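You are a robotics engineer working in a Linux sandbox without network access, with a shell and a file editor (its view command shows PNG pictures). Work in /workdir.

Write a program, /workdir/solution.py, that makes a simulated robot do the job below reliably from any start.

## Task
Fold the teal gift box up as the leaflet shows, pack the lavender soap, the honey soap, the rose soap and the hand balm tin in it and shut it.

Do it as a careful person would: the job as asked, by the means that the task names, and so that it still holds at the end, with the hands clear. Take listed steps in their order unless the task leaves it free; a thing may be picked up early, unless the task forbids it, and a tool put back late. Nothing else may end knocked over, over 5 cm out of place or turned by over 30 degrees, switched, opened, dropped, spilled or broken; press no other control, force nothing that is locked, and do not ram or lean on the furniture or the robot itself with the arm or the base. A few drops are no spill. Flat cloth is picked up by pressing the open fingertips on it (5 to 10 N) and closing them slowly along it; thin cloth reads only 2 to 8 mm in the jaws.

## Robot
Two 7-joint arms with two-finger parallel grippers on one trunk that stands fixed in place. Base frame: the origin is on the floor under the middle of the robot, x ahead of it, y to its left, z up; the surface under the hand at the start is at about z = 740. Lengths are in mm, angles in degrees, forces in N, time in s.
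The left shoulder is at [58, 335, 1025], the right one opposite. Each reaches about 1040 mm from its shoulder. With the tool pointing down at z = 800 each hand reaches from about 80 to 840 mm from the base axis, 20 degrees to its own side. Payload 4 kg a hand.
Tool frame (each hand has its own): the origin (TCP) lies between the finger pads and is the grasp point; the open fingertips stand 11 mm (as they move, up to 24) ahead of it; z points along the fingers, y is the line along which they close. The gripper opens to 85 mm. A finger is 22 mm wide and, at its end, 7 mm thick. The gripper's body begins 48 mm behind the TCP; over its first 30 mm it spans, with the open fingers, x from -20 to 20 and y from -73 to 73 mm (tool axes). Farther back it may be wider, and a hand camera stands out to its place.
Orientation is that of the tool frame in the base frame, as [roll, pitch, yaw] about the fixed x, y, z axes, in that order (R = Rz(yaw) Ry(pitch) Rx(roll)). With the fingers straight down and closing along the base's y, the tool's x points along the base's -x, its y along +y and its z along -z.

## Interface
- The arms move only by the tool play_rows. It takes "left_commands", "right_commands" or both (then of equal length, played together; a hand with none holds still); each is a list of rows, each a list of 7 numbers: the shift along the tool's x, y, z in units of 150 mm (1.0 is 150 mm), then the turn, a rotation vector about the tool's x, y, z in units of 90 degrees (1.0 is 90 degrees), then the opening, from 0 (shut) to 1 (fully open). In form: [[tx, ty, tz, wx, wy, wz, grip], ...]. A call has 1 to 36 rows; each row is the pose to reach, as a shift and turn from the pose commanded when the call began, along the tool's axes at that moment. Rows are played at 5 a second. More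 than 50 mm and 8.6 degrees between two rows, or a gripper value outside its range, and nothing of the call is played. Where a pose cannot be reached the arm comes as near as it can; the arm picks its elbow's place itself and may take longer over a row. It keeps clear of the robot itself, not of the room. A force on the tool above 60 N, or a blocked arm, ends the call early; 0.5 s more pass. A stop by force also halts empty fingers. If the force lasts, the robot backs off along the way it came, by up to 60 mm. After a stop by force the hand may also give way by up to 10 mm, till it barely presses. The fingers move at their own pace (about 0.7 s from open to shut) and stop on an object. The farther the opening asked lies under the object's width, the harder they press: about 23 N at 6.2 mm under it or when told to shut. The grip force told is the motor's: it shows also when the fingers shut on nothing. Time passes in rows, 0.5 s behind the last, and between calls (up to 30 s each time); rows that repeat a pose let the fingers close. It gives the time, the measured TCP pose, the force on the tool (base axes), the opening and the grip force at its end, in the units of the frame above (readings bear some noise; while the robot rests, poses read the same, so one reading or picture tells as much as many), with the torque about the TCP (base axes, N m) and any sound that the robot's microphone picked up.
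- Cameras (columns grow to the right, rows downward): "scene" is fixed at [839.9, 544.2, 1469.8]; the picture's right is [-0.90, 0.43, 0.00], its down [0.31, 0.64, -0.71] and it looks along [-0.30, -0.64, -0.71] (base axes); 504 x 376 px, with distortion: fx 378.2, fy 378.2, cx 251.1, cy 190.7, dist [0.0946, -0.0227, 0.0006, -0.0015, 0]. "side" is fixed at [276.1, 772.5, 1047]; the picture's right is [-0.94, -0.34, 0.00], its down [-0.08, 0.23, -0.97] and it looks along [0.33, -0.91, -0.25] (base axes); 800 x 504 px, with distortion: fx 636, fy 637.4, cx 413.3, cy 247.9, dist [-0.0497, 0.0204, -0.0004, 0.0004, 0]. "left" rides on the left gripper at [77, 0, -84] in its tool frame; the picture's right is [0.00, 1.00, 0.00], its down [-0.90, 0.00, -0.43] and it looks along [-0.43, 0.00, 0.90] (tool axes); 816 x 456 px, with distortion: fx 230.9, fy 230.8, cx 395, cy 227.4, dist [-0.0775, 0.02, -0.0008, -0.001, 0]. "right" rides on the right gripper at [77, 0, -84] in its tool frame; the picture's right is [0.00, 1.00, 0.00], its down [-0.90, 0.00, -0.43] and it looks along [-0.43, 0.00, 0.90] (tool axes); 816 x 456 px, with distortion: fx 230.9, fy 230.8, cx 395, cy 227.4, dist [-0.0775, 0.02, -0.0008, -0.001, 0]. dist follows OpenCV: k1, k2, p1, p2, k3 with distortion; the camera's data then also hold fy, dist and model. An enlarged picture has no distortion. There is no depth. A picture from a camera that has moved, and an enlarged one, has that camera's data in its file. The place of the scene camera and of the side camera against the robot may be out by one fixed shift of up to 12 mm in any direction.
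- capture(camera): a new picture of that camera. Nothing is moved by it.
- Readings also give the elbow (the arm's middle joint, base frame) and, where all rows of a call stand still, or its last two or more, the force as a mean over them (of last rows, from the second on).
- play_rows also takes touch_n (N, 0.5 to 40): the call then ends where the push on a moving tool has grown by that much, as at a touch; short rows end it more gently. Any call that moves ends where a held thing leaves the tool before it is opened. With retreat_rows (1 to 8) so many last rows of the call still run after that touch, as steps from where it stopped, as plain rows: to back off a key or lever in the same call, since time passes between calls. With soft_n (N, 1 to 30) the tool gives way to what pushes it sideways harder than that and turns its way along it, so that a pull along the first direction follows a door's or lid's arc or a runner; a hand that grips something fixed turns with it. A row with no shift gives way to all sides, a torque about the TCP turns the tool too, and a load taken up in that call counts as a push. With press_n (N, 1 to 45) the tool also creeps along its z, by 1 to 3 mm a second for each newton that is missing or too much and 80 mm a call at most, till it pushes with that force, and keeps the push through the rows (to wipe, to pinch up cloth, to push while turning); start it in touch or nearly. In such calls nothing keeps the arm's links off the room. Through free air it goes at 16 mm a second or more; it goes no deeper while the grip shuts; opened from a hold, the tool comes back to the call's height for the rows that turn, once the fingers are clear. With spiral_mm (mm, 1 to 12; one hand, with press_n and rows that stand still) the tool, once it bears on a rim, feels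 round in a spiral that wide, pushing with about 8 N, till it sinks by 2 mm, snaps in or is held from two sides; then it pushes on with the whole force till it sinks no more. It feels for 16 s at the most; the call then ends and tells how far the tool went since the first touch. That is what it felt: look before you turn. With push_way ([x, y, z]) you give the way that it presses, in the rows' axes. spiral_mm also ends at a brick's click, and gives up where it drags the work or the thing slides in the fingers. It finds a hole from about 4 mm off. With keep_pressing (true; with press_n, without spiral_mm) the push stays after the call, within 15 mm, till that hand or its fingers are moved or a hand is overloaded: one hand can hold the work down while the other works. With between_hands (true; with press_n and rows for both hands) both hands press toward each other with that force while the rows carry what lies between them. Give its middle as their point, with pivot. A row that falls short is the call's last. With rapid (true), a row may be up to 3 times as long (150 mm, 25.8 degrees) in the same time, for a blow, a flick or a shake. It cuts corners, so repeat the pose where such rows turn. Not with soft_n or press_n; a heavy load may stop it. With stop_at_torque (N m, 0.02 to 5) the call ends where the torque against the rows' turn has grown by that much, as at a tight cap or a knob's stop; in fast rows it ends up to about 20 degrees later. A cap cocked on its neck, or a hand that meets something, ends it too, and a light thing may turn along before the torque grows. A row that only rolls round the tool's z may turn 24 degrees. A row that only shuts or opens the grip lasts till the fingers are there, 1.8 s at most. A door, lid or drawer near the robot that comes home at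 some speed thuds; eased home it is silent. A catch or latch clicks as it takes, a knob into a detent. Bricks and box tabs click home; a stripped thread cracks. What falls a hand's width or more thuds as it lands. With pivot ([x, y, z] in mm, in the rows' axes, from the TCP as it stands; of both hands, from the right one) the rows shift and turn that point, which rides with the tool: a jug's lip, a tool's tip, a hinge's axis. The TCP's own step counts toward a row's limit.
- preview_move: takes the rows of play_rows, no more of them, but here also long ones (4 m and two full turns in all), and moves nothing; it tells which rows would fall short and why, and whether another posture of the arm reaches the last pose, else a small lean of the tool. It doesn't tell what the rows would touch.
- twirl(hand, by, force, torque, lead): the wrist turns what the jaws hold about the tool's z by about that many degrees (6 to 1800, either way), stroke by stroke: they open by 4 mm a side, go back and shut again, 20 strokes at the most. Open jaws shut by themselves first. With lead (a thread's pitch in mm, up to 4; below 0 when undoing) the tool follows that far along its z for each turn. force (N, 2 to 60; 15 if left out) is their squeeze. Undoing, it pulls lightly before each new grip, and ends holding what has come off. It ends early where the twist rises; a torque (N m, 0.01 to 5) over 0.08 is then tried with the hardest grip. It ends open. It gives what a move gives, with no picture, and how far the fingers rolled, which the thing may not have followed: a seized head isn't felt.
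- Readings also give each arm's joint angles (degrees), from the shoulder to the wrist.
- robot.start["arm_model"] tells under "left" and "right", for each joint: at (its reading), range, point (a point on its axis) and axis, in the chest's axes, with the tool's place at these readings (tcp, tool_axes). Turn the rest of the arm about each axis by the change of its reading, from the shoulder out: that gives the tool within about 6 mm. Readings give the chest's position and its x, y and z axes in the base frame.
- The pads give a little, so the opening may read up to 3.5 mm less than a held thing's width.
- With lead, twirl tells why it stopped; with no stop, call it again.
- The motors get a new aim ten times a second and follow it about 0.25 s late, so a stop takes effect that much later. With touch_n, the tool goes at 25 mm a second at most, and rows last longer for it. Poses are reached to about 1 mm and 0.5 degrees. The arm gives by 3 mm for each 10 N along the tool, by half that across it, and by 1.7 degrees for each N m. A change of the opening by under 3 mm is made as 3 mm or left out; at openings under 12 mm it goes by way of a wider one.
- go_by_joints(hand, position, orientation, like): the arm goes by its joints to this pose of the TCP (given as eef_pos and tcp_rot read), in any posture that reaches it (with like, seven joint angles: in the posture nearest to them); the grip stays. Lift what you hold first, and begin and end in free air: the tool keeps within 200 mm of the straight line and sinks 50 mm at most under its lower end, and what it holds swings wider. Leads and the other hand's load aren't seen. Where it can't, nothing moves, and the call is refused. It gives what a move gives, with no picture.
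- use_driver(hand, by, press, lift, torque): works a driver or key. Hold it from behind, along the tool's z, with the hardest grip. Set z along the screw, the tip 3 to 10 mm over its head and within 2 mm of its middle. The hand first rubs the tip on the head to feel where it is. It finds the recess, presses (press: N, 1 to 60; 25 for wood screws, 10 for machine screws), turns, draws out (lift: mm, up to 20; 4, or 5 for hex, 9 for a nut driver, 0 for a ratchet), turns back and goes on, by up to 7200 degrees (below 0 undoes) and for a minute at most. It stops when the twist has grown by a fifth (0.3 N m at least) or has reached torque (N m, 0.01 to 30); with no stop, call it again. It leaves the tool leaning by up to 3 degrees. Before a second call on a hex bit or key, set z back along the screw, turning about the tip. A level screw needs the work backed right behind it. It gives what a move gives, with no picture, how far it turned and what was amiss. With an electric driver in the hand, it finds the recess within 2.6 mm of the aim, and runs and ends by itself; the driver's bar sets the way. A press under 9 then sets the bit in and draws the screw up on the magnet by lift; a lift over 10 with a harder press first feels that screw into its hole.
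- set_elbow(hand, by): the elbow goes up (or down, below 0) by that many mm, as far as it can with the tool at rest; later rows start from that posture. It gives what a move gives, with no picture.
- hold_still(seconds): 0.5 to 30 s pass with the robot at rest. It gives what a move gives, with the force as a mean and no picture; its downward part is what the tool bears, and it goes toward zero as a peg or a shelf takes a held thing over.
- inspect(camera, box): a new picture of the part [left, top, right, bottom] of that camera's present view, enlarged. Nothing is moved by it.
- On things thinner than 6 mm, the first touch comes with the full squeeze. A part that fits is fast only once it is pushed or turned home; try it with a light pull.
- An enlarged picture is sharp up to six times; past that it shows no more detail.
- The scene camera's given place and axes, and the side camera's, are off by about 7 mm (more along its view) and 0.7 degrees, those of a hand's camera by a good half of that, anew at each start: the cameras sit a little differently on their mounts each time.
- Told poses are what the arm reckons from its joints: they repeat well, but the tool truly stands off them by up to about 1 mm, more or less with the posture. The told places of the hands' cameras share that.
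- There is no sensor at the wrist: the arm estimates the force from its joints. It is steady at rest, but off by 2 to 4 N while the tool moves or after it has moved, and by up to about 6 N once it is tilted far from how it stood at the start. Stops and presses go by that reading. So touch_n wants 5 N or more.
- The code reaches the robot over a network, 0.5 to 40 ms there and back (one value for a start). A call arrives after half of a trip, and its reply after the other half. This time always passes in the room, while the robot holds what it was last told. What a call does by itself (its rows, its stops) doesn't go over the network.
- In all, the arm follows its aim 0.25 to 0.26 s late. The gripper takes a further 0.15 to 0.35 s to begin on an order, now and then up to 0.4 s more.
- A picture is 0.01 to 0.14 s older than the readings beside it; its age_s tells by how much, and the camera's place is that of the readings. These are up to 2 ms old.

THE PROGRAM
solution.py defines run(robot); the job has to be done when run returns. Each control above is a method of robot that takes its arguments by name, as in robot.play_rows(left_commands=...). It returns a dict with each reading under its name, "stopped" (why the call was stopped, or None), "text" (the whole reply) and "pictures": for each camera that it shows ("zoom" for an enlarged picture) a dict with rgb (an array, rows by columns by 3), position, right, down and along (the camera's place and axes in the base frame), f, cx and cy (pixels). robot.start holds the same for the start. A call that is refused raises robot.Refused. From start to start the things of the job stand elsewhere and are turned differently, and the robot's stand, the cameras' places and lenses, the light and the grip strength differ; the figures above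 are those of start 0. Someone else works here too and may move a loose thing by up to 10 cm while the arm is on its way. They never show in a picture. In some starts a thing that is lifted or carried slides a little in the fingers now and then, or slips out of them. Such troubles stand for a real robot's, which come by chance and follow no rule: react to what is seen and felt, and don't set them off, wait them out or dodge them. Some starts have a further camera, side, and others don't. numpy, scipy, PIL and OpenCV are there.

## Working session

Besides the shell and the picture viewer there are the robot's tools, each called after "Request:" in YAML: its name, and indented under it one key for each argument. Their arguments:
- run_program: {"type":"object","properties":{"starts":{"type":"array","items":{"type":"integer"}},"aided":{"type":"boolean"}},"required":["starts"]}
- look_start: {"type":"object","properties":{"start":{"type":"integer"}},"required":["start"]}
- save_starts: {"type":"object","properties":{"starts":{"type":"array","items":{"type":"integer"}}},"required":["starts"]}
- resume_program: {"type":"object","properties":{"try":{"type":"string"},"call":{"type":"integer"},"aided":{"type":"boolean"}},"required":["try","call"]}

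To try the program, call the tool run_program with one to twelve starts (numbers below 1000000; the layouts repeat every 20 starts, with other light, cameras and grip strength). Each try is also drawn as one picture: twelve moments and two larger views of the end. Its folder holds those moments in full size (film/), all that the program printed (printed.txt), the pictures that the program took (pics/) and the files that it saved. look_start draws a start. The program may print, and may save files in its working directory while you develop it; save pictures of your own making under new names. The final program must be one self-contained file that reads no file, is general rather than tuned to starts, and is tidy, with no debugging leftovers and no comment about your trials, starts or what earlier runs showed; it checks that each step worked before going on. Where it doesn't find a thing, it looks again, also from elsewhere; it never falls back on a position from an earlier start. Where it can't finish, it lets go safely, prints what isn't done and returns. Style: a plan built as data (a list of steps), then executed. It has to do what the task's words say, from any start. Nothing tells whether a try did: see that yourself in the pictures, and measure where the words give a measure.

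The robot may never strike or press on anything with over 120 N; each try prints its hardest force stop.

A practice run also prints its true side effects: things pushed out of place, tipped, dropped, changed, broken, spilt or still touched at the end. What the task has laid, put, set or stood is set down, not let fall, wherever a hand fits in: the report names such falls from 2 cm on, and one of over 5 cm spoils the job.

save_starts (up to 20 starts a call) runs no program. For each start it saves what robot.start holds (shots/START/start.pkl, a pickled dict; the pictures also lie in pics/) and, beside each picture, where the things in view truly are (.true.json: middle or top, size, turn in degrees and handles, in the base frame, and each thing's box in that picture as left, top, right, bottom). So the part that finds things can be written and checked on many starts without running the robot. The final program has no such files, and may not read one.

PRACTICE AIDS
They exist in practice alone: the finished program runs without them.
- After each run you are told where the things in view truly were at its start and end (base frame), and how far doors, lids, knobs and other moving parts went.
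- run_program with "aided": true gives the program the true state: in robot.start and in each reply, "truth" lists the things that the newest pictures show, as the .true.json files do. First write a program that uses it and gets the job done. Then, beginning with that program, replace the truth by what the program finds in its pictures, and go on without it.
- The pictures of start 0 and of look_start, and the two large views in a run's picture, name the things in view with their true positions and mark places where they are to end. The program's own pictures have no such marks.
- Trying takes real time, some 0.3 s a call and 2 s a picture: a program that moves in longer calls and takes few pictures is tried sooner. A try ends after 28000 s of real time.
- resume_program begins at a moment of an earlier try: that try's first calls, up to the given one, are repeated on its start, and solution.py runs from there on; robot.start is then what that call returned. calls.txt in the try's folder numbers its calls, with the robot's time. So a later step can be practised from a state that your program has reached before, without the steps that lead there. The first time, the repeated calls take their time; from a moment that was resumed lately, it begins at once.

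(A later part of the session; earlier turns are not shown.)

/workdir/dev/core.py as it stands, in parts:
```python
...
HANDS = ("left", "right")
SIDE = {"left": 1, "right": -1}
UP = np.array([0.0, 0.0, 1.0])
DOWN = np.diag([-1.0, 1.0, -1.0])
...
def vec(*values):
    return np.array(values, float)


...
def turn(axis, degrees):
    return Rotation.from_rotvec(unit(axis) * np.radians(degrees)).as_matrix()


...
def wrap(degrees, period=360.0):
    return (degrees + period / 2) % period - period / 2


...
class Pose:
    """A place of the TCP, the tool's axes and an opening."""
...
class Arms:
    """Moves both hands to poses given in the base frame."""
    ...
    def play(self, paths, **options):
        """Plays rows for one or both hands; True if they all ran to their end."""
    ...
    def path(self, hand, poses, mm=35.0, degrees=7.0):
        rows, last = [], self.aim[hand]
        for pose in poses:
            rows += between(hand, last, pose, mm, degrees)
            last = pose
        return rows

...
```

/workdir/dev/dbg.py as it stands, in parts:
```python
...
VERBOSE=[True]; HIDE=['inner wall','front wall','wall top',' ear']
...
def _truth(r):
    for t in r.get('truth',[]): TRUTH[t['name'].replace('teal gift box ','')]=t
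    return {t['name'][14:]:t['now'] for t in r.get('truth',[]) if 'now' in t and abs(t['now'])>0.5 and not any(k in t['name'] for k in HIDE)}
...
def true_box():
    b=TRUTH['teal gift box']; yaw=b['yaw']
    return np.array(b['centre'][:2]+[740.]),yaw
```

View /workdir/v.png

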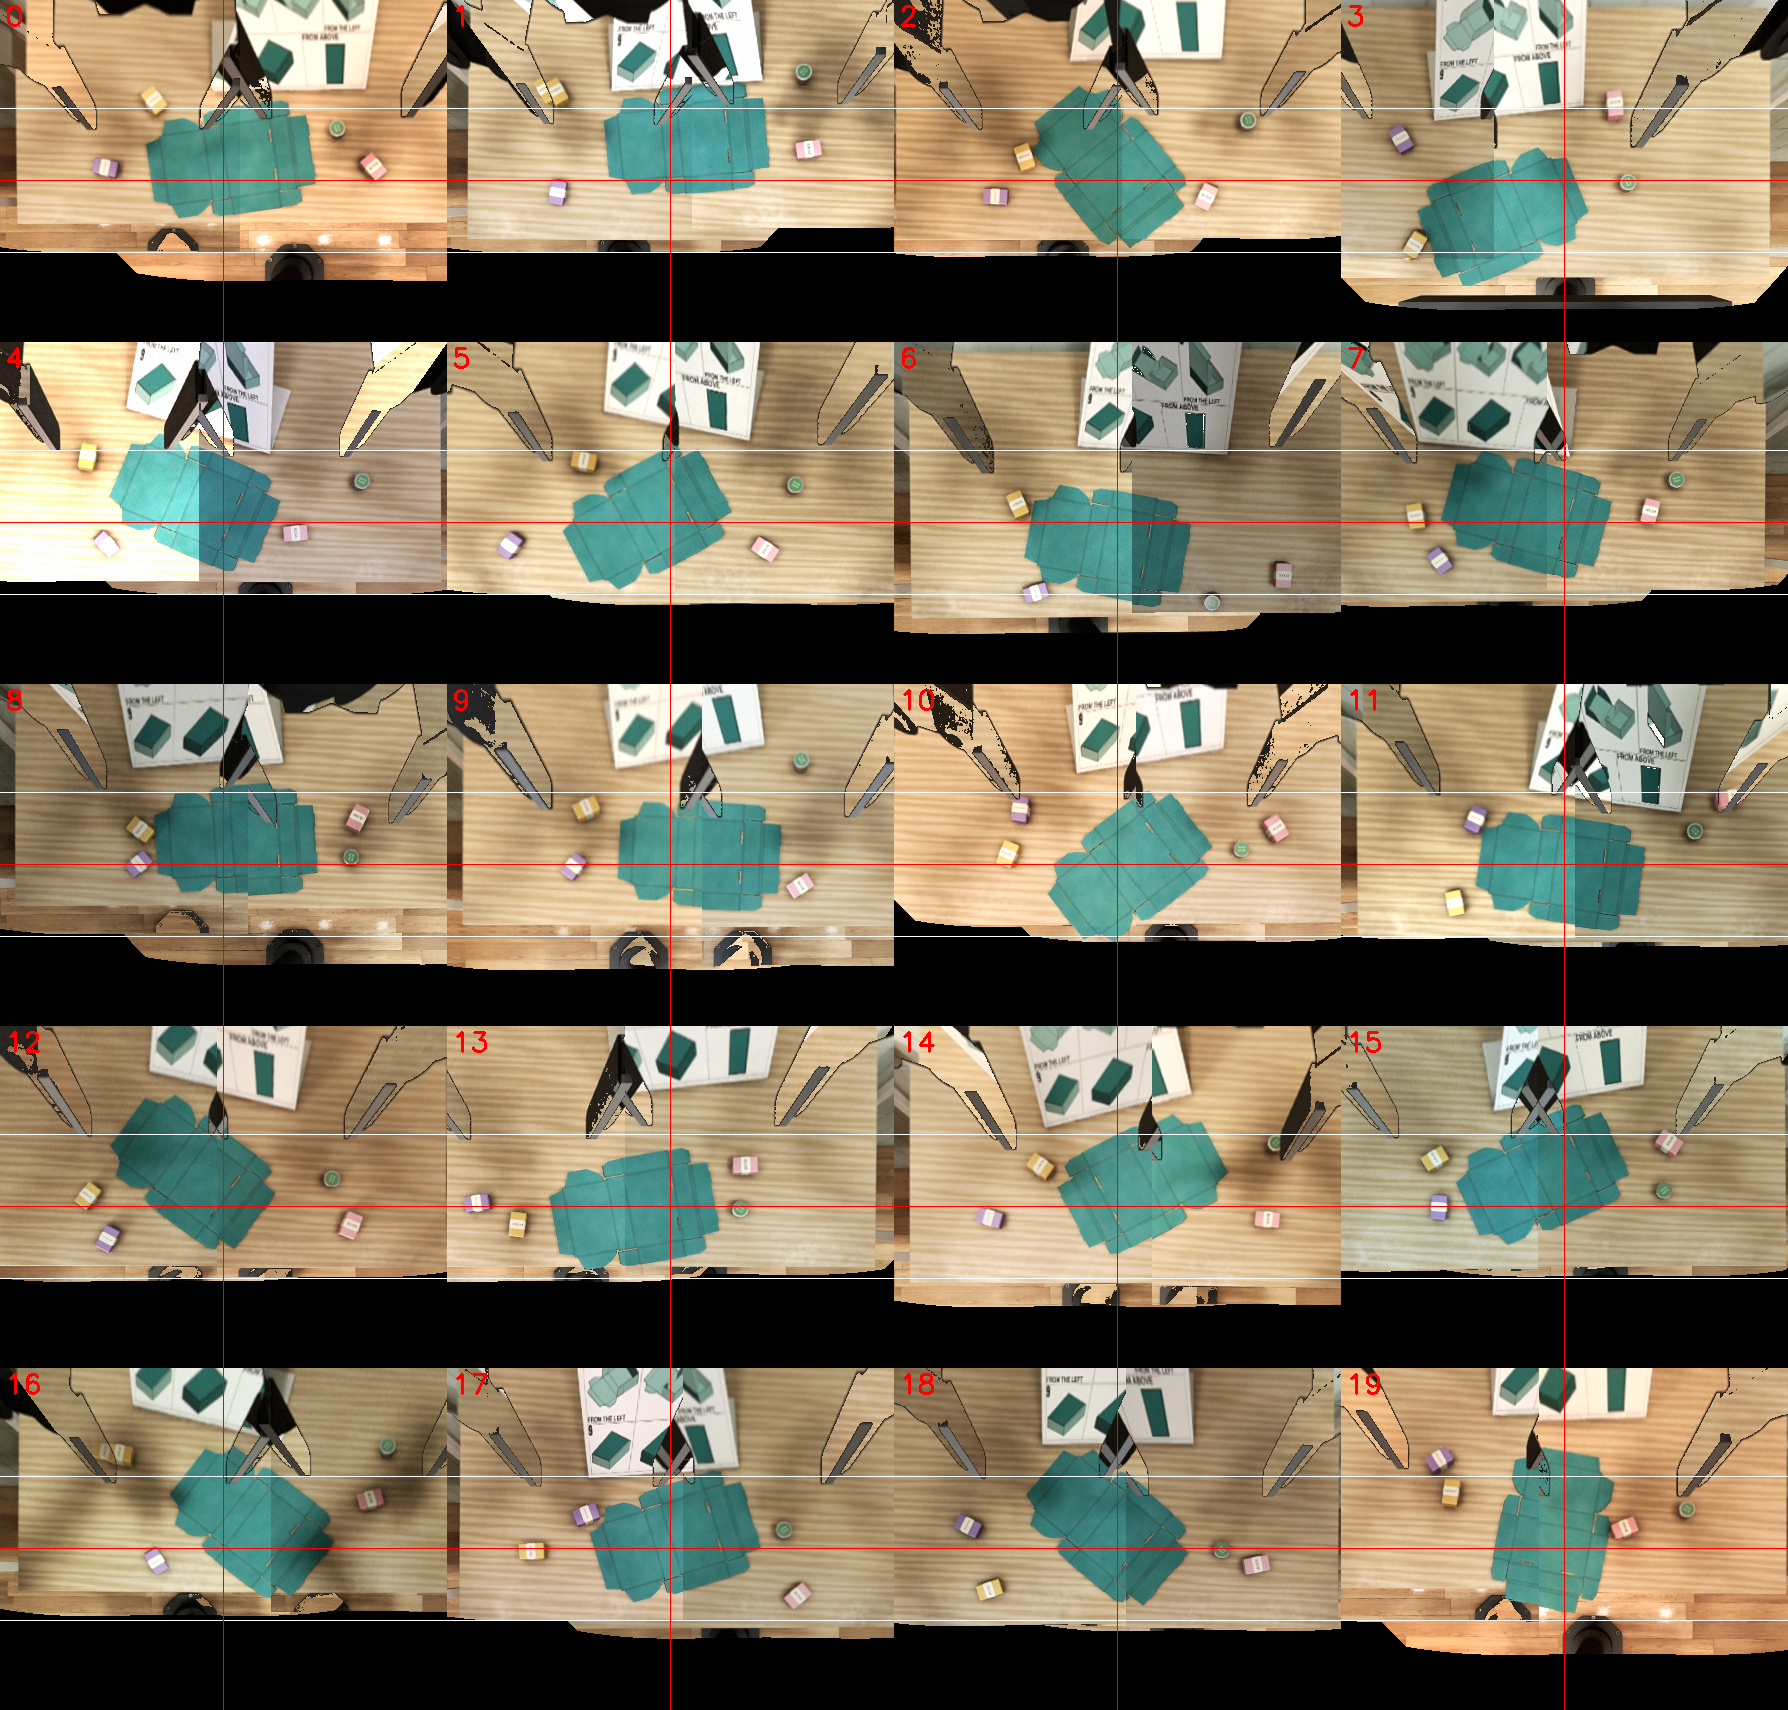

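```bash
cd /workdir; ls runs/032_start0 runs/032_start0/pics | head -60; cat runs/032_start0/pics/$(ls runs/032_start0/pics | grep -m1 'right.json'); cat shots/0/pics/000_left.json
cat > dev/t4.py <<'E'
def run(robot):
    VERBOSE[0]=False
    a=Arms(robot); _truth(robot.start)
    for h in HANDS: a.aim[h].opening=85
    c,yaw=true_box(); c=c+turn(UP,yaw)@vec(0,50,0)
    out=[]
    def shot(h,tag):
        r=robot.capture(camera=h); out.append((tag,h,r['pictures'][h])); _truth(r)
    for y,dx,op in((0,-20,85),(180,-30,85)):
        a.play({h:a.path(h,[Pose(vec(max(c[0]+dx,430),c[1]+SIDE[h]*160,880),turn(UP,y*SIDE[h])@DOWN,op)],45,8) for h in HANDS})
        for h in HANDS: shot(h,'cal%d'%y)
    for pair in (('lavender soap','rose soap'),('honey soap','hand balm tin')):
        P={}
        for h,n in zip(HANDS,pair):
            t=TRUTH[n]; y=SIDE[h]*70+wrap(t['yaw']+90-SIDE[h]*70,180)
            if 'tin' in n: y=0
            R=turn(UP,y)@DOWN
            P[h]=Pose(vec(*t['centre'][:2],850)-R[:,0]*25,R,85)
        a.play({h:a.path(h,[P[h]],45,8) for h in HANDS})
        for h,n in zip(HANDS,pair): shot(h,n)
    _pk.dump((out,dict(TRUTH),robot.start['pictures']),open('data.pkl','wb'))
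E
cat dev/core.py dev/dbg.py dev/t4.py > solution.py
```

```text
runs/032_start0:
calls.txt
film
film.png
pics
printed.txt
solution.py
z00_s.png
z01_nearwing_free.png
z02_flap_free.png
z03_farwing_free.png
z04_hold.png
z05_backfree.png
z06_hold.png
z07_shut50.png
z08_shut60.png
z09_flapin.png
z10_w.pkl
z10_w.png
z10_w.truth
z11_w.pkl
z11_w.png
z11_w.truth
z12_down70.png
z13_down78.png
z14_away.png
z15_shut93.png
z16_let.png
z17_free.png
z18_later.png
z19_w.pkl
z19_w.png
z19_w.truth

runs/032_start0/pics:
194_side.json
194_side.png
195_zoom.json
195_zoom.png
204_zoom.json
204_zoom.png
216_zoom.json
216_zoom.png
226_zoom.json
226_zoom.png
235_zoom.json
235_zoom.png
250_zoom.json
250_zoom.png
257_zoom.json
257_zoom.png
263_zoom.json
263_zoom.png
266_zoom.json
266_zoom.png
269_zoom.json
269_zoom.png
270_right.json
270_right.png
271_left.json
{"position": [517.3, -216.7, 874.3], "right": [-0.9999, -0.0177, 0.0008], "down": [-0.0099, 0.5961, 0.8029], "along": [-0.0147, 0.8027, -0.5962], "f": 230.9, "cx": 395.0, "cy": 227.4, "fy": 230.8, "dist": [-0.0775, 0.02, -0.0008, -0.001, 0], "model": "radial", "age_s": 0.043}{"position": [427.1, 206.6, 1065.6], "right": [-0.003, 1.0, -0.0034], "down": [0.9024, 0.0042, 0.4311], "along": [0.4311, -0.0017, -0.9024], "f": 230.9, "cx": 395.0, "cy": 227.4, "fy": 230.8, "dist": [-0.0775, 0.02, -0.0008, -0.001, 0], "model": "radial", "age_s": 0.049}
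```

Request:
run_program:
  starts: [4,6,19,16,3,1]
  aided: true

```text
start 4: the program ran to its end; ended at 16 s after 12 calls; force stops 0; side effects: none; picture: runs/033_start4/film.png
truly, at the start (base frame, mm): teal gift box middle [538.0, 34.0, 741.0], turned -23.0 degrees; lavender soap middle [438.0, 329.0, 750.0], turned -137.0 degrees; teal gift box inside top [539.0, 36.0, 743.0], turned -23.0 degrees; honey soap middle [677.0, 379.0, 750.0], turned -11.0 degrees; rose soap middle [469.0, -200.0, 750.0], turned 95.0 degrees; hand balm tin middle [611.0, -381.0, 749.0], turned -115.0 degrees; teal gift box left lid wing middle [502.0, 244.0, 741.0], turned to 0.0 degrees (shut 90.0, open 0.0); teal gift box lid flap middle [638.0, 271.0, 741.0], turned to 0.0 degrees (shut 90.0, open 0.0); teal gift box inner wall middle [482.0, -100.0, 741.0], turned to -0.0 degrees (shut 90.0, open 0.0); teal gift box lid middle [607.0, 196.0, 741.0], turned to -0.0 degrees (shut 90.0, open 0.0); teal gift box wall top middle [493.0, -75.0, 741.0], turned to -0.0 degrees (shut 90.0, open 0.0); teal gift box front wall middle [503.0, -50.0, 741.0], turned to -0.0 degrees (shut 90.0, open 0.0); teal gift box right front ear middle [618.0, -100.0, 741.0], turned to -0.0 degrees (shut 90.0, open 0.0); teal gift box left back ear middle [458.0, 166.0, 741.0], turned to 0.0 degrees (shut 90.0, open 0.0); teal gift box back wall middle [574.0, 118.0, 741.0], turned to -0.0 degrees (shut 90.0, open 0.0); teal gift box right lid wing middle [714.0, 154.0, 741.0], turned to 0.0 degrees (shut 90.0, open 0.0)
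truly, at the end (base frame, mm): teal gift box middle [538.0, 34.0, 741.0], turned -23.0 degrees; lavender soap middle [438.0, 329.0, 750.0], turned -137.0 degrees; teal gift box inside top [539.0, 36.0, 743.0], turned -23.0 degrees; honey soap middle [677.0, 379.0, 750.0], turned -11.0 degrees; rose soap middle [469.0, -200.0, 750.0], turned 95.0 degrees; hand balm tin middle [611.0, -381.0, 749.0], turned -115.0 degrees; teal gift box lid flap middle [638.0, 271.0, 741.0], turned to 0.0 degrees (shut 90.0, open 0.0); teal gift box lid middle [607.0, 196.0, 741.0], turned to -0.0 degrees (shut 90.0, open 0.0); teal gift box left lid wing middle [502.0, 244.0, 741.0], turned to 0.0 degrees (shut 90.0, open 0.0); teal gift box right lid wing middle [714.0, 154.0, 741.0], turned to 0.0 degrees (shut 90.0, open 0.0); teal gift box right front ear middle [618.0, -100.0, 741.0], turned to -0.0 degrees (shut 90.0, open 0.0); teal gift box back wall middle [574.0, 118.0, 741.0], turned to -0.0 degrees (shut 90.0, open 0.0); teal gift box inner wall middle [482.0, -100.0, 741.0], turned to -0.0 degrees (shut 90.0, open 0.0); teal gift box left back ear middle [458.0, 166.0, 741.0], turned to 0.0 degrees (shut 90.0, open 0.0); teal gift box right back ear middle [689.0, 68.0, 741.0], turned to 0.0 degrees (shut 90.0, open 0.0); teal gift box wall top middle [493.0, -75.0, 741.0], turned to -0.0 degrees (shut 90.0, open 0.0)
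truly, parts that move: teal gift box left lid wing turns from 90 (shut) to 0 (open) degrees: 0 at the start, 0 to 0 on the way, 0 at the end; teal gift box lid flap turns from 90 (shut) to 0 (open) degrees: 0 at the start, 0 to 0 on the way, 0 at the end; teal gift box inner wall turns from 90 (shut) to 0 (open) degrees: -0 at the start, -0 to -0 on the way, -0 at the end; teal gift box lid turns from 90 (shut) to 0 (open) degrees: -0 at the start, -0 to -0 on the way, -0 at the end; teal gift box wall top turns from 90 (shut) to 0 (open) degrees: -0 at the start, -0 to -0 on the way, -0 at the end; teal gift box front wall turns from 90 (shut) to 0 (open) degrees: -0 at the start, -0 to -0 on the way, -0 at the end; teal gift box right front ear turns from 90 (shut) to 0 (open) degrees: -0 at the start, -0 to -0 on the way, -0 at the end; teal gift box left back ear turns from 90 (shut) to 0 (open) degrees: 0 at the start, 0 to 0 on the way, 0 at the end

start 6: the program ran to its end; ended at 15 s after 12 calls; force stops 0; side effects: none; picture: runs/033_start6/film.png
truly, at the start (base frame, mm): teal gift box middle [429.0, -27.0, 741.0], turned -11.0 degrees; lavender soap middle [302.0, 227.0, 750.0], turned -72.0 degrees; teal gift box inside top [429.0, -26.0, 743.0], turned -11.0 degrees; honey soap middle [542.0, 274.0, 750.0], turned 23.0 degrees; rose soap middle [351.0, -457.0, 750.0], turned -2.0 degrees; hand balm tin middle [280.0, -267.0, 749.0], turned 70.0 degrees; teal gift box lid middle [462.0, 146.0, 741.0], turned to -0.0 degrees (shut 90.0, open 0.0); teal gift box lid flap middle [476.0, 225.0, 741.0], turned to 0.0 degrees (shut 90.0, open 0.0); teal gift box left lid wing middle [349.0, 170.0, 741.0], turned to 0.0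 degrees (shut 90.0, open 0.0); teal gift box inner wall middle [402.0, -170.0, 741.0], turned to -0.0 degrees (shut 90.0, open 0.0); teal gift box right front ear middle [535.0, -141.0, 741.0], turned to -0.0 degrees (shut 90.0, open 0.0); teal gift box wall top middle [407.0, -144.0, 741.0], turned to -0.0 degrees (shut 90.0, open 0.0); teal gift box back wall middle [446.0, 62.0, 741.0], turned to -0.0 degrees (shut 90.0, open 0.0); teal gift box front wall middle [412.0, -117.0, 741.0], turned to -0.0 degrees (shut 90.0, open 0.0); teal gift box left back ear middle [322.0, 84.0, 741.0], turned to 0.0 degrees (shut 90.0, open 0.0); teal gift box right lid wing middle [575.0, 127.0, 741.0], turned to 0.0 degrees (shut 90.0, open 0.0)
truly, at the end (base frame, mm): teal gift box middle [429.0, -27.0, 741.0], turned -11.0 degrees; lavender soap middle [302.0, 227.0, 750.0], turned -72.0 degrees; teal gift box inside top [429.0, -26.0, 743.0], turned -11.0 degrees; honey soap middle [542.0, 274.0, 750.0], turned 23.0 degrees; rose soap middle [351.0, -457.0, 750.0], turned -2.0 degrees; hand balm tin middle [280.0, -267.0, 749.0], turned 70.0 degrees; teal gift box lid flap middle [476.0, 225.0, 741.0], turned to 0.0 degrees (shut 90.0, open 0.0); teal gift box inner wall middle [402.0, -170.0, 741.0], turned to -0.0 degrees (shut 90.0, open 0.0); teal gift box wall top middle [407.0, -144.0, 741.0], turned to -0.0 degrees (shut 90.0, open 0.0); teal gift box lid middle [462.0, 146.0, 741.0], turned to -0.0 degrees (shut 90.0, open 0.0); teal gift box left front ear middle [289.0, -95.0, 741.0], turned to -0.0 degrees (shut 90.0, open 0.0); teal gift box right lid wing middle [575.0, 127.0, 741.0], turned to 0.0 degrees (shut 90.0, open 0.0); teal gift box front wall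 middle [412.0, -117.0, 741.0], turned to -0.0 degrees (shut 90.0, open 0.0); teal gift box left lid wing middle [349.0, 170.0, 741.0], turned to 0.0 degrees (shut 90.0, open 0.0); teal gift box back wall middle [446.0, 62.0, 741.0], turned to -0.0 degrees (shut 90.0, open 0.0); teal gift box right back ear middle [569.0, 38.0, 741.0], turned to 0.0 degrees (shut 90.0, open 0.0)
truly, parts that move: teal gift box lid turns from 90 (shut) to 0 (open) degrees: -0 at the start, -0 to -0 on the way, -0 at the end; teal gift box lid flap turns from 90 (shut) to 0 (open) degrees: 0 at the start, 0 to 0 on the way, 0 at the end; teal gift box left lid wing turns from 90 (shut) to 0 (open) degrees: 0 at the start, 0 to 0 on the way, 0 at the end; teal gift box inner wall turns from 90 (shut) to 0 (open) degrees: -0 at the start, -0 to -0 on the way, -0 at the end; teal gift box right front ear turns from 90 (shut) to 0 (open) degrees: -0 at the start, -0 to -0 on the way, -0 at the end; teal gift box wall top turns from 90 (shut) to 0 (open) degrees: -0 at the start, -0 to -0 on the way, -0 at the end; teal gift box back wall turns from 90 (shut) to 0 (open) degrees: -0 at the start, -0 to -0 on the way, -0 at the end; teal gift box front wall turns from 90 (shut) to 0 (open) degrees: -0 at the start, -0 to -0 on the way, -0 at the end

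start 19: the program ran to its end; ended at 16 s after 12 calls; force stops 0; side effects: none; picture: runs/033_start19/film.png
truly, at the start (base frame, mm): teal gift box middle [503.0, 40.0, 741.0], turned -100.0 degrees; lavender soap middle [729.0, 345.0, 750.0], turned -58.0 degrees; teal gift box inside top [504.0, 40.0, 743.0], turned -100.0 degrees; honey soap middle [642.0, 313.0, 750.0], turned 173.0 degrees; rose soap middle [557.0, -161.0, 750.0], turned -67.0 degrees; hand balm tin middle [607.0, -330.0, 749.0], turned -123.0 degrees; teal gift box left side middle [525.0, 164.0, 741.0], turned to 0.0 degrees (shut 90.0, open 0.0); teal gift box left front ear middle [434.0, 180.0, 741.0], turned to -0.0 degrees (shut 90.0, open 0.0); teal gift box left back ear middle [614.0, 148.0, 741.0], turned to 0.0 degrees (shut 90.0, open 0.0); teal gift box right side middle [480.0, -83.0, 741.0], turned to 0.0 degrees (shut 90.0, open 0.0); teal gift box right front ear middle [390.0, -67.0, 741.0], turned to -0.0 degrees (shut 90.0, open 0.0); teal gift box right back ear middle [569.0, -99.0, 741.0], turned to 0.0 degrees (shut 90.0, open 0.0); teal gift box front wall middle [413.0, 56.0, 741.0], turned to -0.0 degrees (shut 90.0, open 0.0); teal gift box left lid wing middle [699.0, 122.0, 741.0], turned to 0.0 degrees (shut 90.0, open 0.0); teal gift box wall top middle [386.0, 61.0, 741.0], turned to -0.0 degrees (shut 90.0, open 0.0); teal gift box inner wall middle [360.0, 66.0, 741.0], turned to -0.0 degrees (shut 90.0, open 0.0)
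truly, at the end (base frame, mm): teal gift box middle [503.0, 40.0, 741.0], turned -100.0 degrees; lavender soap middle [729.0, 345.0, 750.0], turned -58.0 degrees; teal gift box inside top [504.0, 40.0, 743.0], turned -100.0 degrees; honey soap middle [642.0, 313.0, 750.0], turned 173.0 degrees; rose soap middle [557.0, -161.0, 750.0], turned -67.0 degrees; hand balm tin middle [607.0, -330.0, 749.0], turned -123.0 degrees; teal gift box left back ear middle [614.0, 148.0, 741.0], turned to 0.0 degrees (shut 90.0, open 0.0); teal gift box left side middle [525.0, 164.0, 741.0], turned to 0.0 degrees (shut 90.0, open 0.0); teal gift box left lid wing middle [699.0, 122.0, 741.0], turned to 0.0 degrees (shut 90.0, open 0.0); teal gift box right lid wing middle [659.0, -104.0, 741.0], turned to 0.0 degrees (shut 90.0, open 0.0); teal gift box right back ear middle [569.0, -99.0, 741.0], turned to 0.0 degrees (shut 90.0, open 0.0); teal gift box left front ear middle [434.0, 180.0, 741.0], turned to -0.0 degrees (shut 90.0, open 0.0); teal gift box right side middle [480.0, -83.0, 741.0], turned to 0.0 degrees (shut 90.0, open 0.0); teal gift box back wall middle [592.0, 24.0, 741.0], turned to -0.0 degrees (shut 90.0, open 0.0); teal gift box lid middle [676.0, 9.0, 741.0], turned to -0.0 degrees (shut 90.0, open 0.0); teal gift box lid flap middle [756.0, -5.0, 741.0], turned to 0.0 degrees (shut 90.0, open 0.0)
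truly, parts that move: teal gift box left side turns from 90 (shut) to 0 (open) degrees: 0 at the start, 0 to 0 on the way, 0 at the end; teal gift box left front ear turns from 90 (shut) to 0 (open) degrees: -0 at the start, -0 to -0 on the way, -0 at the end; teal gift box left back ear turns from 90 (shut) to 0 (open) degrees: 0 at the start, 0 to 0 on the way, 0 at the end; teal gift box right side turns from 90 (shut) to 0 (open) degrees: 0 at the start, 0 to 0 on the way, 0 at the end; teal gift box right front ear turns from 90 (shut) to 0 (open) degrees: -0 at the start, -0 to -0 on the way, -0 at the end; teal gift box right back ear turns from 90 (shut) to 0 (open) degrees: 0 at the start, 0 to 0 on the way, 0 at the end; teal gift box front wall turns from 90 (shut) to 0 (open) degrees: -0 at the start, -0 to -0 on the way, -0 at the end; teal gift box left lid wing turns from 90 (shut) to 0 (open) degrees: 0 at the start, 0 to 0 on the way, 0 at the end

start 16: the program ran to its end; ended at 10 s after 12 calls; force stops 0; side effects: none; picture: runs/033_start16/film.png
truly, at the start (base frame, mm): teal gift box middle [549.0, -119.0, 741.0], turned -38.0 degrees; lavender soap middle [465.0, 185.0, 750.0], turned 31.0 degrees; teal gift box inside top [550.0, -117.0, 743.0], turned -38.0 degrees; honey soap middle [757.0, 285.0, 750.0], turned 80.0 degrees; rose soap middle [634.0, -410.0, 750.0], turned 106.0 degrees; hand balm tin middle [774.0, -456.0, 749.0], turned 140.0 degrees; teal gift box left lid wing middle [568.0, 93.0, 741.0], turned to 0.0 degrees (shut 90.0, open 0.0); teal gift box left back ear middle [505.0, 29.0, 741.0], turned to 0.0 degrees (shut 90.0, open 0.0); teal gift box right front ear middle [593.0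, -268.0, 741.0], turned to -0.0 degrees (shut 90.0, open 0.0); teal gift box inner wall middle [461.0, -234.0, 741.0], turned to -0.0 degrees (shut 90.0, open 0.0); teal gift box lid middle [657.0, 21.0, 741.0], turned to -0.0 degrees (shut 90.0, open 0.0); teal gift box lid flap middle [706.0, 85.0, 741.0], turned to 0.0 degrees (shut 90.0, open 0.0); teal gift box wall top middle [477.0, -212.0, 741.0], turned to -0.0 degrees (shut 90.0, open 0.0); teal gift box left side middle [450.0, -42.0, 741.0], turned to 0.0 degrees (shut 90.0, open 0.0); teal gift box back wall middle [605.0, -47.0, 741.0], turned to -0.0 degrees (shut 90.0, open 0.0); teal gift box front wall middle [494.0, -191.0, 741.0], turned to -0.0 degrees (shut 90.0, open 0.0)
truly, at the end (base frame, mm): teal gift box middle [549.0, -119.0, 741.0], turned -38.0 degrees; lavender soap middle [465.0, 185.0, 750.0], turned 31.0 degrees; teal gift box inside top [550.0, -117.0, 743.0], turned -38.0 degrees; honey soap middle [757.0, 285.0, 750.0], turned 80.0 degrees; rose soap middle [634.0, -410.0, 750.0], turned 106.0 degrees; hand balm tin middle [774.0, -456.0, 749.0], turned 140.0 degrees; teal gift box left lid wing middle [568.0, 93.0, 741.0], turned to 0.0 degrees (shut 90.0, open 0.0); teal gift box left back ear middle [505.0, 29.0, 741.0], turned to 0.0 degrees (shut 90.0, open 0.0); teal gift box lid flap middle [706.0, 85.0, 741.0], turned to 0.0 degrees (shut 90.0, open 0.0); teal gift box lid middle [657.0, 21.0, 741.0], turned to -0.0 degrees (shut 90.0, open 0.0); teal gift box right front ear middle [593.0, -268.0, 741.0], turned to -0.0 degrees (shut 90.0, open 0.0); teal gift box left side middle [450.0, -42.0, 741.0], turned to 0.0 degrees (shut 90.0, open 0.0); teal gift box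 right side middle [649.0, -195.0, 741.0], turned to 0.0 degrees (shut 90.0, open 0.0); teal gift box back wall middle [605.0, -47.0, 741.0], turned to -0.0 degrees (shut 90.0, open 0.0); teal gift box right back ear middle [704.0, -124.0, 741.0], turned to 0.0 degrees (shut 90.0, open 0.0); teal gift box right lid wing middle [750.0, -47.0, 741.0], turned to 0.0 degrees (shut 90.0, open 0.0)
truly, parts that move: teal gift box left lid wing turns from 90 (shut) to 0 (open) degrees: 0 at the start, 0 to 0 on the way, 0 at the end; teal gift box left back ear turns from 90 (shut) to 0 (open) degrees: 0 at the start, 0 to 0 on the way, 0 at the end; teal gift box right front ear turns from 90 (shut) to 0 (open) degrees: -0 at the start, -0 to -0 on the way, -0 at the end; teal gift box inner wall turns from 90 (shut) to 0 (open) degrees: -0 at the start, -0 to -0 on the way, -0 at the end; teal gift box lid turns from 90 (shut) to 0 (open) degrees: -0 at the start, -0 to -0 on the way, -0 at the end; teal gift box lid flap turns from 90 (shut) to 0 (open) degrees: 0 at the start, 0 to 0 on the way, 0 at the end; teal gift box wall top turns from 90 (shut) to 0 (open) degrees: -0 at the start, -0 to -0 on the way, -0 at the end; teal gift box left side turns from 90 (shut) to 0 (open) degrees: 0 at the start, 0 to 0 on the way, 0 at the end
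  t=5.5 L[557.9 80.5 880.1] F[-0.9 0.7 -0.6] w85 R[557.2 -239.7 880.5] F[2.1 0.9 0.1] w85 | right hand out of reach, approached as far as the arm can: row 6 (row 6: joint 6, 7 at its end (1 is at the shoulder); short by 0.0 mm and 5.0 degrees)
  t=10.2 L[529.0 223.7 849.9] F[-1.5 1.4 0.3] w85 R[774.6 -446.8 848.4] F[1.5 0.3 -0.1] w85 | right hand out of reach, approached as far as the arm can: row 4 (row 4: joint 4 at its end (1 is at the shoulder); short by 26.0 mm and 3.0 degrees)

start 3: the program ran to its end; ended at 8 s after 12 calls; force stops 0; side effects: none; picture: runs/033_start3/film.png
truly, at the start (base frame, mm): teal gift box middle [383.0, 221.0, 741.0], turned -158.0 degrees; lavender soap middle [601.0, 455.0, 750.0], turned 30.0 degrees; teal gift box inside top [383.0, 219.0, 743.0], turned -158.0 degrees; honey soap middle [317.0, 418.0, 750.0], turned 149.0 degrees; rose soap middle [695.0, -134.0, 750.0], turned 6.0 degrees; hand balm tin middle [486.0, -169.0, 749.0], turned 22.0 degrees; teal gift box left front ear middle [464.0, 354.0, 741.0], turned to -0.0 degrees (shut 90.0, open 0.0); teal gift box left side middle [499.0, 269.0, 741.0], turned to 0.0 degrees (shut 90.0, open 0.0); teal gift box wall top middle [338.0, 330.0, 741.0], turned to 0.0 degrees (shut 90.0, open 0.0); teal gift box inner wall middle [328.0, 355.0, 741.0], turned to 0.0 degrees (shut 90.0, open 0.0); teal gift box front wall middle [348.0, 305.0, 741.0], turned to -0.0 degrees (shut 90.0, open 0.0); teal gift box right lid wing middle [344.0, 12.0, 741.0], turned to 0.0 degrees (shut 90.0, open 0.0); teal gift box left back ear middle [533.0, 185.0, 741.0], turned to 0.0 degrees (shut 90.0, open 0.0); teal gift box lid middle [449.0, 58.0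, 741.0], turned to 0.0 degrees (shut 90.0, open 0.0); teal gift box lid flap middle [480.0, -17.0, 741.0], turned to 0.0 degrees (shut 90.0, open 0.0); teal gift box right back ear middle [301.0, 90.0, 741.0], turned to 0.0 degrees (shut 90.0, open 0.0)
truly, at the end (base frame, mm): teal gift box middle [383.0, 221.0, 741.0], turned -158.0 degrees; lavender soap middle [601.0, 455.0, 750.0], turned 30.0 degrees; teal gift box inside top [383.0, 219.0, 743.0], turned -158.0 degrees; honey soap middle [317.0, 418.0, 750.0], turned 149.0 degrees; rose soap middle [695.0, -134.0, 750.0], turned 6.0 degrees; hand balm tin middle [486.0, -169.0, 749.0], turned 22.0 degrees; teal gift box inner wall middle [328.0, 355.0, 741.0], turned to 0.0 degrees (shut 90.0, open 0.0); teal gift box wall top middle [338.0, 330.0, 741.0], turned to 0.0 degrees (shut 90.0, open 0.0); teal gift box front wall middle [348.0, 305.0, 741.0], turned to -0.0 degrees (shut 90.0, open 0.0); teal gift box lid flap middle [480.0, -17.0, 741.0], turned to 0.0 degrees (shut 90.0, open 0.0); teal gift box left front ear middle [464.0, 354.0, 741.0], turned to -0.0 degrees (shut 90.0, open 0.0); teal gift box right front ear middle [232.0, 259.0, 741.0], turned to -0.0 degrees (shut 90.0, open 0.0); teal gift box lid middle [449.0, 58.0, 741.0], turned to 0.0 degrees (shut 90.0, open 0.0); teal gift box left side middle [499.0, 269.0, 741.0], turned to 0.0 degrees (shut 90.0, open 0.0); teal gift box right lid wing middle [344.0, 12.0, 741.0], turned to 0.0 degrees (shut 90.0, open 0.0); teal gift box left lid wing middle [557.0, 99.0, 741.0], turned to 0.0 degrees (shut 90.0, open 0.0)
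truly, parts that move: teal gift box left front ear turns from 90 (shut) to 0 (open) degrees: -0 at the start, -0 to -0 on the way, -0 at the end; teal gift box left side turns from 90 (shut) to 0 (open) degrees: 0 at the start, 0 to 0 on the way, 0 at the end; teal gift box wall top turns from 90 (shut) to 0 (open) degrees: 0 at the start, 0 to 0 on the way, 0 at the end; teal gift box inner wall turns from 90 (shut) to 0 (open) degrees: 0 at the start, 0 to 0 on the way, 0 at the end; teal gift box front wall turns from 90 (shut) to 0 (open) degrees: -0 at the start, -0 to -0 on the way, -0 at the end; teal gift box right lid wing turns from 90 (shut) to 0 (open) degrees: 0 at the start, 0 to 0 on the way, 0 at the end; teal gift box left back ear turns from 90 (shut) to 0 (open) degrees: 0 at the start, 0 to 0 on the way, 0 at the end; teal gift box lid turns from 90 (shut) to 0 (open) degrees: 0 at the start, 0 to 0 on the way, 0 at the end
  t=4.0 L[430.6 334.5 880.0] F[-1.3 -0.6 0.5] w85 R[430.5 14.8 879.9] F[-0.2 -1.4 -0.3] w85 | left hand out of reach, approached as far as the arm can: row 9 (row 9: the arm would meet the other arm; short by 0.0 mm and 7.0 degrees)
  t=5.2 L[451.9 353.5 875.6] F[0.9 -0.1 0.4] w85 R[497.3 -29.0 872.7] F[0.0 1.4 0.0] w85 | left hand out of reach, approached as far as the arm can: row 2 (row 2: the arm would meet the other arm; short by 25.0 mm and 6.0 degrees)

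start 1: the program ran to its end; ended at 16 s after 12 calls; force stops 0; side effects: none; picture: runs/033_start1/film.png
truly, at the start (base frame, mm): teal gift box middle [619.0, -96.0, 741.0], turned 6.0 degrees; lavender soap middle [465.0, 315.0, 750.0], turned -11.0 degrees; teal gift box inside top [619.0, -94.0, 743.0], turned 6.0 degrees; honey soap middle [742.0, 319.0, 750.0], turned -150.0 degrees; rose soap middle [586.0, -377.0, 750.0], turned -81.0 degrees; hand balm tin middle [787.0, -363.0, 749.0], turned 134.0 degrees; teal gift box inner wall middle [633.0, -240.0, 741.0], turned to -0.0 degrees (shut 90.0, open 0.0); teal gift box wall top middle [631.0, -213.0, 741.0], turned to -0.0 degrees (shut 90.0, open 0.0); teal gift box left front ear middle [503.0, -200.0, 741.0], turned to -0.0 degrees (shut 90.0, open 0.0); teal gift box front wall middle [628.0, -186.0, 741.0], turned to -0.0 degrees (shut 90.0, open 0.0); teal gift box lid flap middle [594.0, 160.0, 741.0], turned to 0.0 degrees (shut 90.0, open 0.0); teal gift box left lid wing middle [487.0, 71.0, 741.0], turned to 0.0 degrees (shut 90.0, open 0.0); teal gift box lid middle [602.0, 80.0, 741.0], turned to -0.0 degrees (shut 90.0, open 0.0); teal gift box left side middle [494.0, -108.0, 741.0], turned to 0.0 degrees (shut 90.0, open 0.0); teal gift box right front ear middle [753.0, -175.0, 741.0], turned to -0.0 degrees (shut 90.0, open 0.0); teal gift box left back ear middle [486.0, -18.0, 741.0], turned to 0.0 degrees (shut 90.0, open 0.0)
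truly, at the end (base frame, mm): teal gift box middle [619.0, -96.0, 741.0], turned 6.0 degrees; lavender soap middle [465.0, 315.0, 750.0], turned -11.0 degrees; teal gift box inside top [619.0, -94.0, 743.0], turned 6.0 degrees; honey soap middle [742.0, 319.0, 750.0], turned -150.0 degrees; rose soap middle [586.0, -377.0, 750.0], turned -81.0 degrees; hand balm tin middle [787.0, -363.0, 749.0], turned 134.0 degrees; teal gift box inner wall middle [633.0, -240.0, 741.0], turned to -0.0 degrees (shut 90.0, open 0.0); teal gift box right front ear middle [753.0, -175.0, 741.0], turned to -0.0 degrees (shut 90.0, open 0.0); teal gift box lid flap middle [594.0, 160.0, 741.0], turned to 0.0 degrees (shut 90.0, open 0.0); teal gift box wall top middle [631.0, -213.0, 741.0], turned to -0.0 degrees (shut 90.0, open 0.0); teal gift box front wall middle [628.0, -186.0, 741.0], turned to -0.0 degrees (shut 90.0, open 0.0); teal gift box right lid wing middle [716.0, 94.0, 741.0], turned to 0.0 degrees (shut 90.0, open 0.0); teal gift box lid middle [602.0, 80.0, 741.0], turned to -0.0 degrees (shut 90.0, open 0.0); teal gift box right side middle [744.0, -83.0, 741.0], turned to 0.0 degrees (shut 90.0, open 0.0); teal gift box left front ear middle [503.0, -200.0, 741.0], turned to -0.0 degrees (shut 90.0, open 0.0); leaflet middle [863.0, -37.0, 873.0], turned -87.0 degrees
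truly, parts that move: teal gift box inner wall turns from 90 (shut) to 0 (open) degrees: -0 at the start, -0 to -0 on the way, -0 at the end; teal gift box wall top turns from 90 (shut) to 0 (open) degrees: -0 at the start, -0 to -0 on the way, -0 at the end; teal gift box left front ear turns from 90 (shut) to 0 (open) degrees: -0 at the start, -0 to -0 on the way, -0 at the end; teal gift box front wall turns from 90 (shut) to 0 (open) degrees: -0 at the start, -0 to -0 on the way, -0 at the end; teal gift box lid flap turns from 90 (shut) to 0 (open) degrees: 0 at the start, 0 to 0 on the way, 0 at the end; teal gift box left lid wing turns from 90 (shut) to 0 (open) degrees: 0 at the start, 0 to 0 on the way, 0 at the end; teal gift box lid turns from 90 (shut) to 0 (open) degrees: -0 at the start, -0 to -0 on the way, -0 at the end; teal gift box left side turns from 90 (shut) to 0 (open) degrees: 0 at the start, 0 to 0 on the way, 0 at the end
  t=16.3 L[686.4 340.3 849.8] F[0.2 -1.2 1.8] w85 R[774.2 -364.9 850.1] F[-2.5 1.4 -0.4] w85 | right hand out of reach, approached as far as the arm can: row 5 (row 5: joint 7 at its end (1 is at the shoulder); short by 38.0 mm and 2.0 degrees)
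```

```bash
ls -l --time-style=full-iso /workdir/runs/*/data.pkl
```

```text
-rw-r--r-- 1 agent agent 12951147 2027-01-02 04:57:30.919450762 +0000 /workdir/runs/033_start1/data.pkl
-rw-r--r-- 1 agent agent 12950949 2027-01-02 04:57:28.119450675 +0000 /workdir/runs/033_start16/data.pkl
-rw-r--r-- 1 agent agent 12951234 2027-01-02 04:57:44.139451171 +0000 /workdir/runs/033_start19/data.pkl
-rw-r--r-- 1 agent agent 12951045 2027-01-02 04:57:40.787451067 +0000 /workdir/runs/033_start3/data.pkl
-rw-r--r-- 1 agent agent 12950998 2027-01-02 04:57:29.955450732 +0000 /workdir/runs/033_start4/data.pkl
-rw-r--r-- 1 agent agent 12951023 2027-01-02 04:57:30.207450740 +0000 /workdir/runs/033_start6/data.pkl
```

```bash
cd /workdir; python - <<'E'
import pickle,numpy as np
np.set_printoptions(suppress=True,linewidth=200)
for s in range(20):
    d=pickle.load(open(f'shots/{s}/start.pkl','rb'))
    print(s,d['left_eef_pos'],d['left_joint angles'],d['right_eef_pos'],d['right_joint angles'],d['chest position'])
print(d.keys())
import pprint; pprint.pprint(d['arm_model'],width=200,compact=True)
E
cat runs/033_start16/calls.txt | cut -c1-200; cat runs/033_start3/printed.txt
```

```text
0 [502.8, 206.3, 981.3] [-17.3, 33.5, -53.8, 87.4, 27.7, 73.2, 139.9] [452.7, -300.2, 1056.6] [-46.0, 35.5, -86.5, 89.4, 35.5, 88.5, 139.2] [0.2, 0.0, 1024.8]
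1 [508.0, 192.3, 999.5] [-12.1, 31.5, -47.7, 83.5, 23.6, 75.4, 142.6] [566.1, -313.8, 972.2] [-32.4, 49.0, -72.6, 78.3, 46.4, 84.9, 142.7] [0.1, 0.2, 1024.9]
2 [493.7, 226.8, 991.7] [-12.9, 26.4, -39.2, 89.2, 17.3, 70.6, 150.8] [538.8, -252.8, 976.1] [-21.7, 37.5, -54.2, 82.6, 30.5, 75.5, 145.5] [-0.1, 0.0, 1025.0]
3 [489.0, 392.3, 999.0] [31.6, 27.0, 60.2, 93.1, -24.3, 74.1, -147.2] [376.0, -2.4, 1065.4] [44.8, 20.1, -1.6, 78.2, 0.6, 81.7, 133.6] [-0.1, 0.0, 1024.6]
4 [542.9, 314.5, 995.2] [-35.9, 48.4, -79.4, 80.7, 47.4, 88.4, 139.8] [514.0, -177.4, 1013.7] [-8.4, 31.4, -45.2, 79.7, 22.2, 77.9, 142.8] [-0.1, 0.0, 1024.8]
5 [510.3, 187.5, 1002.2] [-8.8, 30.3, -42.8, 82.6, 20.8, 75.0, 144.5] [500.8, -211.6, 1053.6] [-16.2, 28.2, -51.0, 78.7, 21.7, 83.1, 146.1] [0.0, -0.0, 1024.7]
6 [425.6, 173.1, 1069.5] [-5.0, 15.5, -37.1, 87.4, 9.4, 80.2, 147.4] [481.2, -253.3, 1058.6] [-33.0, 33.6, -74.8, 83.1, 32.3, 87.3, 139.4] [-0.0, -0.0, 1024.9]
7 [482.6, 252.0, 1020.1] [-29.2, 30.4, -63.1, 88.4, 27.5, 78.1, 143.6] [520.9, -153.6, 999.5] [-3.2, 32.9, -41.1, 78.5, 21.4, 76.4, 141.9] [-0.1, 0.0, 1024.9]
8 [515.6, 171.9, 1000.4] [-2.5, 29.9, -35.1, 80.9, 17.2, 74.6, 146.3] [447.5, -308.4, 1040.6] [-48.0, 38.1, -89.4, 92.6, 38.2, 87.5, 136.9] [0.0, -0.1, 1024.9]
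9 [438.6, 137.7, 1059.7] [4.3, 18.9, -31.6, 84.1, 9.9, 79.8, 143.7] [444.6, -312.3, 1045.7] [-49.2, 37.7, -90.2, 92.5, 37.8, 88.1, 137.6] [-0.2, 0.1, 1024.9]
10 [529.8, 119.8, 982.9] [7.9, 33.7, -28.1, 75.9, 15.8, 74.2, 143.7] [495.2, -223.8, 1000.4] [-20.9, 31.1, -55.3, 87.4, 26.1, 75.1, 142.7] [0.0, 0.0, 1024.9]
11 [505.9, 198.4, 1008.6] [-6.6, 27.4, -35.9, 83.2, 16.3, 74.6, 149.2] [478.6, -258.1, 998.3] [-26.2, 27.2, -53.6, 92.2, 22.9, 72.1, 148.6] [0.0, -0.1, 1024.8]
12 [502.0, 208.1, 1007.7] [-11.5, 28.0, -42.0, 84.6, 19.0, 74.6, 147.7] [514.9, -174.9, 1008.3] [-7.7, 31.6, -44.3, 80.1, 22.1, 77.0, 142.7] [-0.0, 0.1, 1024.8]
13 [502.8, 374.6, 1011.7] [19.5, 22.3, 36.8, 88.8, -13.8, 73.3, -160.8] [529.6, -121.9, 1025.6] [7.5, 32.1, -29.3, 70.6, 15.3, 81.0, 144.5] [-0.0, -0.1, 1024.8]
14 [445.5, 112.4, 1043.5] [5.5, 22.6, -35.4, 83.1, 13.2, 78.4, 138.6] [450.1, -304.5, 1037.4] [-47.0, 38.3, -88.6, 92.6, 38.3, 87.1, 136.4] [-0.1, -0.1, 1024.7]
15 [530.8, 295.4, 1008.0] [-28.5, 34.5, -56.4, 81.6, 28.7, 78.9, 151.4] [522.9, -148.5, 1019.3] [-0.5, 31.7, -37.8, 75.2, 19.2, 79.3, 143.4] [-0.1, -0.0, 1024.7]
16 [524.3, 141.4, 1008.7] [-0.3, 33.2, -39.4, 75.5, 20.8, 78.5, 141.5] [533.8, -406.8, 1001.9] [29.9, 38.3, 71.0, 83.7, -36.2, 83.4, -138.9] [-0.0, -0.0, 1024.8]
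17 [508.1, 192.1, 999.7] [-11.9, 31.6, -47.7, 83.3, 23.5, 75.5, 142.5] [475.4, -263.5, 1043.0] [-36.0, 35.6, -78.6, 86.7, 35.2, 86.2, 137.1] [-0.0, 0.1, 1024.8]
18 [502.5, 205.6, 1023.7] [-8.6, 26.4, -37.8, 82.4, 16.2, 76.8, 150.1] [481.9, -251.3, 1003.7] [-24.7, 27.5, -53.2, 90.6, 22.6, 73.4, 148.1] [0.2, 0.1, 1024.8]
19 [515.1, 262.0, 1025.8] [-29.0, 36.5, -67.2, 81.6, 33.5, 83.7, 142.4] [443.7, -121.8, 1071.6] [10.6, 19.4, -25.6, 80.2, 8.3, 82.4, 144.0] [0.1, -0.2, 1024.8]
dict_keys(['stopped', 'text', 't', 'left_eef_pos', 'left_tcp_rot', 'left_wrist_force', 'left_ft_torque', 'left_grip_width', 'left_grip_force', 'left_joint angles', 'left_elbow', 'right_eef_pos', 'right_tcp_rot', 'right_wrist_force', 'right_ft_torque', 'right_grip_width', 'right_grip_force', 'right_joint angles', 'right_elbow', 'chest position', 'chest axes', 'pictures', 'arm_model'])
{'left': {'at': [-29.02, 36.53, -67.24, 81.56, 33.54, 83.68, 142.43],
          'axis': [[0.0, 0.0, -1.0], [-0.4851, 0.8745, 0.0], [0.5205, 0.2888, 0.8035], [0.4602, 0.6978, -0.5489], [0.7878, -0.606, -0.1098], [0.6097, 0.7926, 0.0002], [0.0003, 0.0001, -1.0]],
          'point': [[60.0, 330.0, -128.4], [57.4, 334.7, 0.0], [163.8, 401.0, 169.0], [270.4, 457.3, 341.6], [431.7, 326.6, 322.2], [515.0, 262.2, 310.6], [514.9, 262.1, 143.1]],
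          'range': [[-175.0, 175.0], [-126.0, 126.0], [-175.0, 175.0], [2.0, 145.0], [-175.0, 175.0], [-117.0, 117.0], [-175.0, 175.0]],
          'slides': [False, False, False, False, False, False, False],
          'tcp': [515.0, 262.1, 1.1],
          'tool_axes': [[-1.0, 0.0, -0.0003], [0.0, 1.0, 0.0001], [0.0003, 0.0001, -1.0]]},
 'right': {'at': [10.65, 19.44, -25.57, 80.17, 8.3, 82.37, 143.99],
           'axis': [[0.0, 0.0, 1.0], [-0.1848, 0.9828, 0.0], [-0.3271, -0.0615, -0.943], [-0.5667, 0.8113, 0.1437], [-0.801, -0.5833, 0.1349], [-0.5887, 0.8084, 0.0006], [0.0021, 0.0008, 1.0]],
           'point': [[60.0, -330.0, -128.4], [61.0, -335.3, 0.0], [131.0, -328.6, 198.4], [196.2, -310.5, 397.7], [359.5, -183.7, 370.5], [444.3, -121.8, 356.2], [443.8, -121.8, 188.8]],
           'range': [[-175.0, 175.0], [-126.0, 126.0], [-175.0, 175.0], [2.0, 145.0], [-175.0, 175.0], [-117.0, 117.0], [-175.0, 175.0]],
           'slides': [False, False, False, False, False, False, False],
           'tcp': [443.5, -121.9, 46.7],
           'tool_axes': [[-1.0, -0.0009, 0.0021], [-0.0009, 1.0, -0.0008], [-0.0021, -0.0008, -1.0]]}}
1 2.3 s play_rows
2 2.4 s capture
3 2.4 s capture
4 5.5 s play_rows
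5 5.5 s capture
6 5.5 s capture
7 8.0 s play_rows
8 8.0 s capture
9 8.0 s capture
10 10.2 s play_rows
11 10.2 s capture
12 10.2 s capture
  t=4.0 L[430.6 334.5 880.0] F[-1.3 -0.6 0.5] w85 R[430.5 14.8 879.9] F[-0.2 -1.4 -0.3] w85 | left hand out of reach, approached as far as the arm can: row 9 (row 9: the arm would meet the other arm; short by 0.0 mm and 7.0 degrees)
  t=5.2 L[451.9 353.5 875.6] F[0.9 -0.1 0.4] w85 R[497.3 -29.0 872.7] F[0.0 1.4 0.0] w85 | left hand out of reach, approached as far as the arm can: row 2 (row 2: the arm would meet the other arm; short by 25.0 mm and 6.0 degrees)
```

```bash
cd /workdir; cat > dev/v2.py <<'E'
import pickle,cv2,numpy as np,glob
rows=[]
for s in (4,6,19,1):
    out,T,st=pickle.load(open(f'runs/033_start{s}/data.pkl','rb'))
    ims=[]
    for tag,h,p in out[4:]:
        ims.append(p['rgb'][40:320,200:600,::-1])
    rows.append(np.hstack(ims))
cv2.imwrite('v.png',np.vstack(rows))
E
python dev/v2.py
```

```text
(no output)
```

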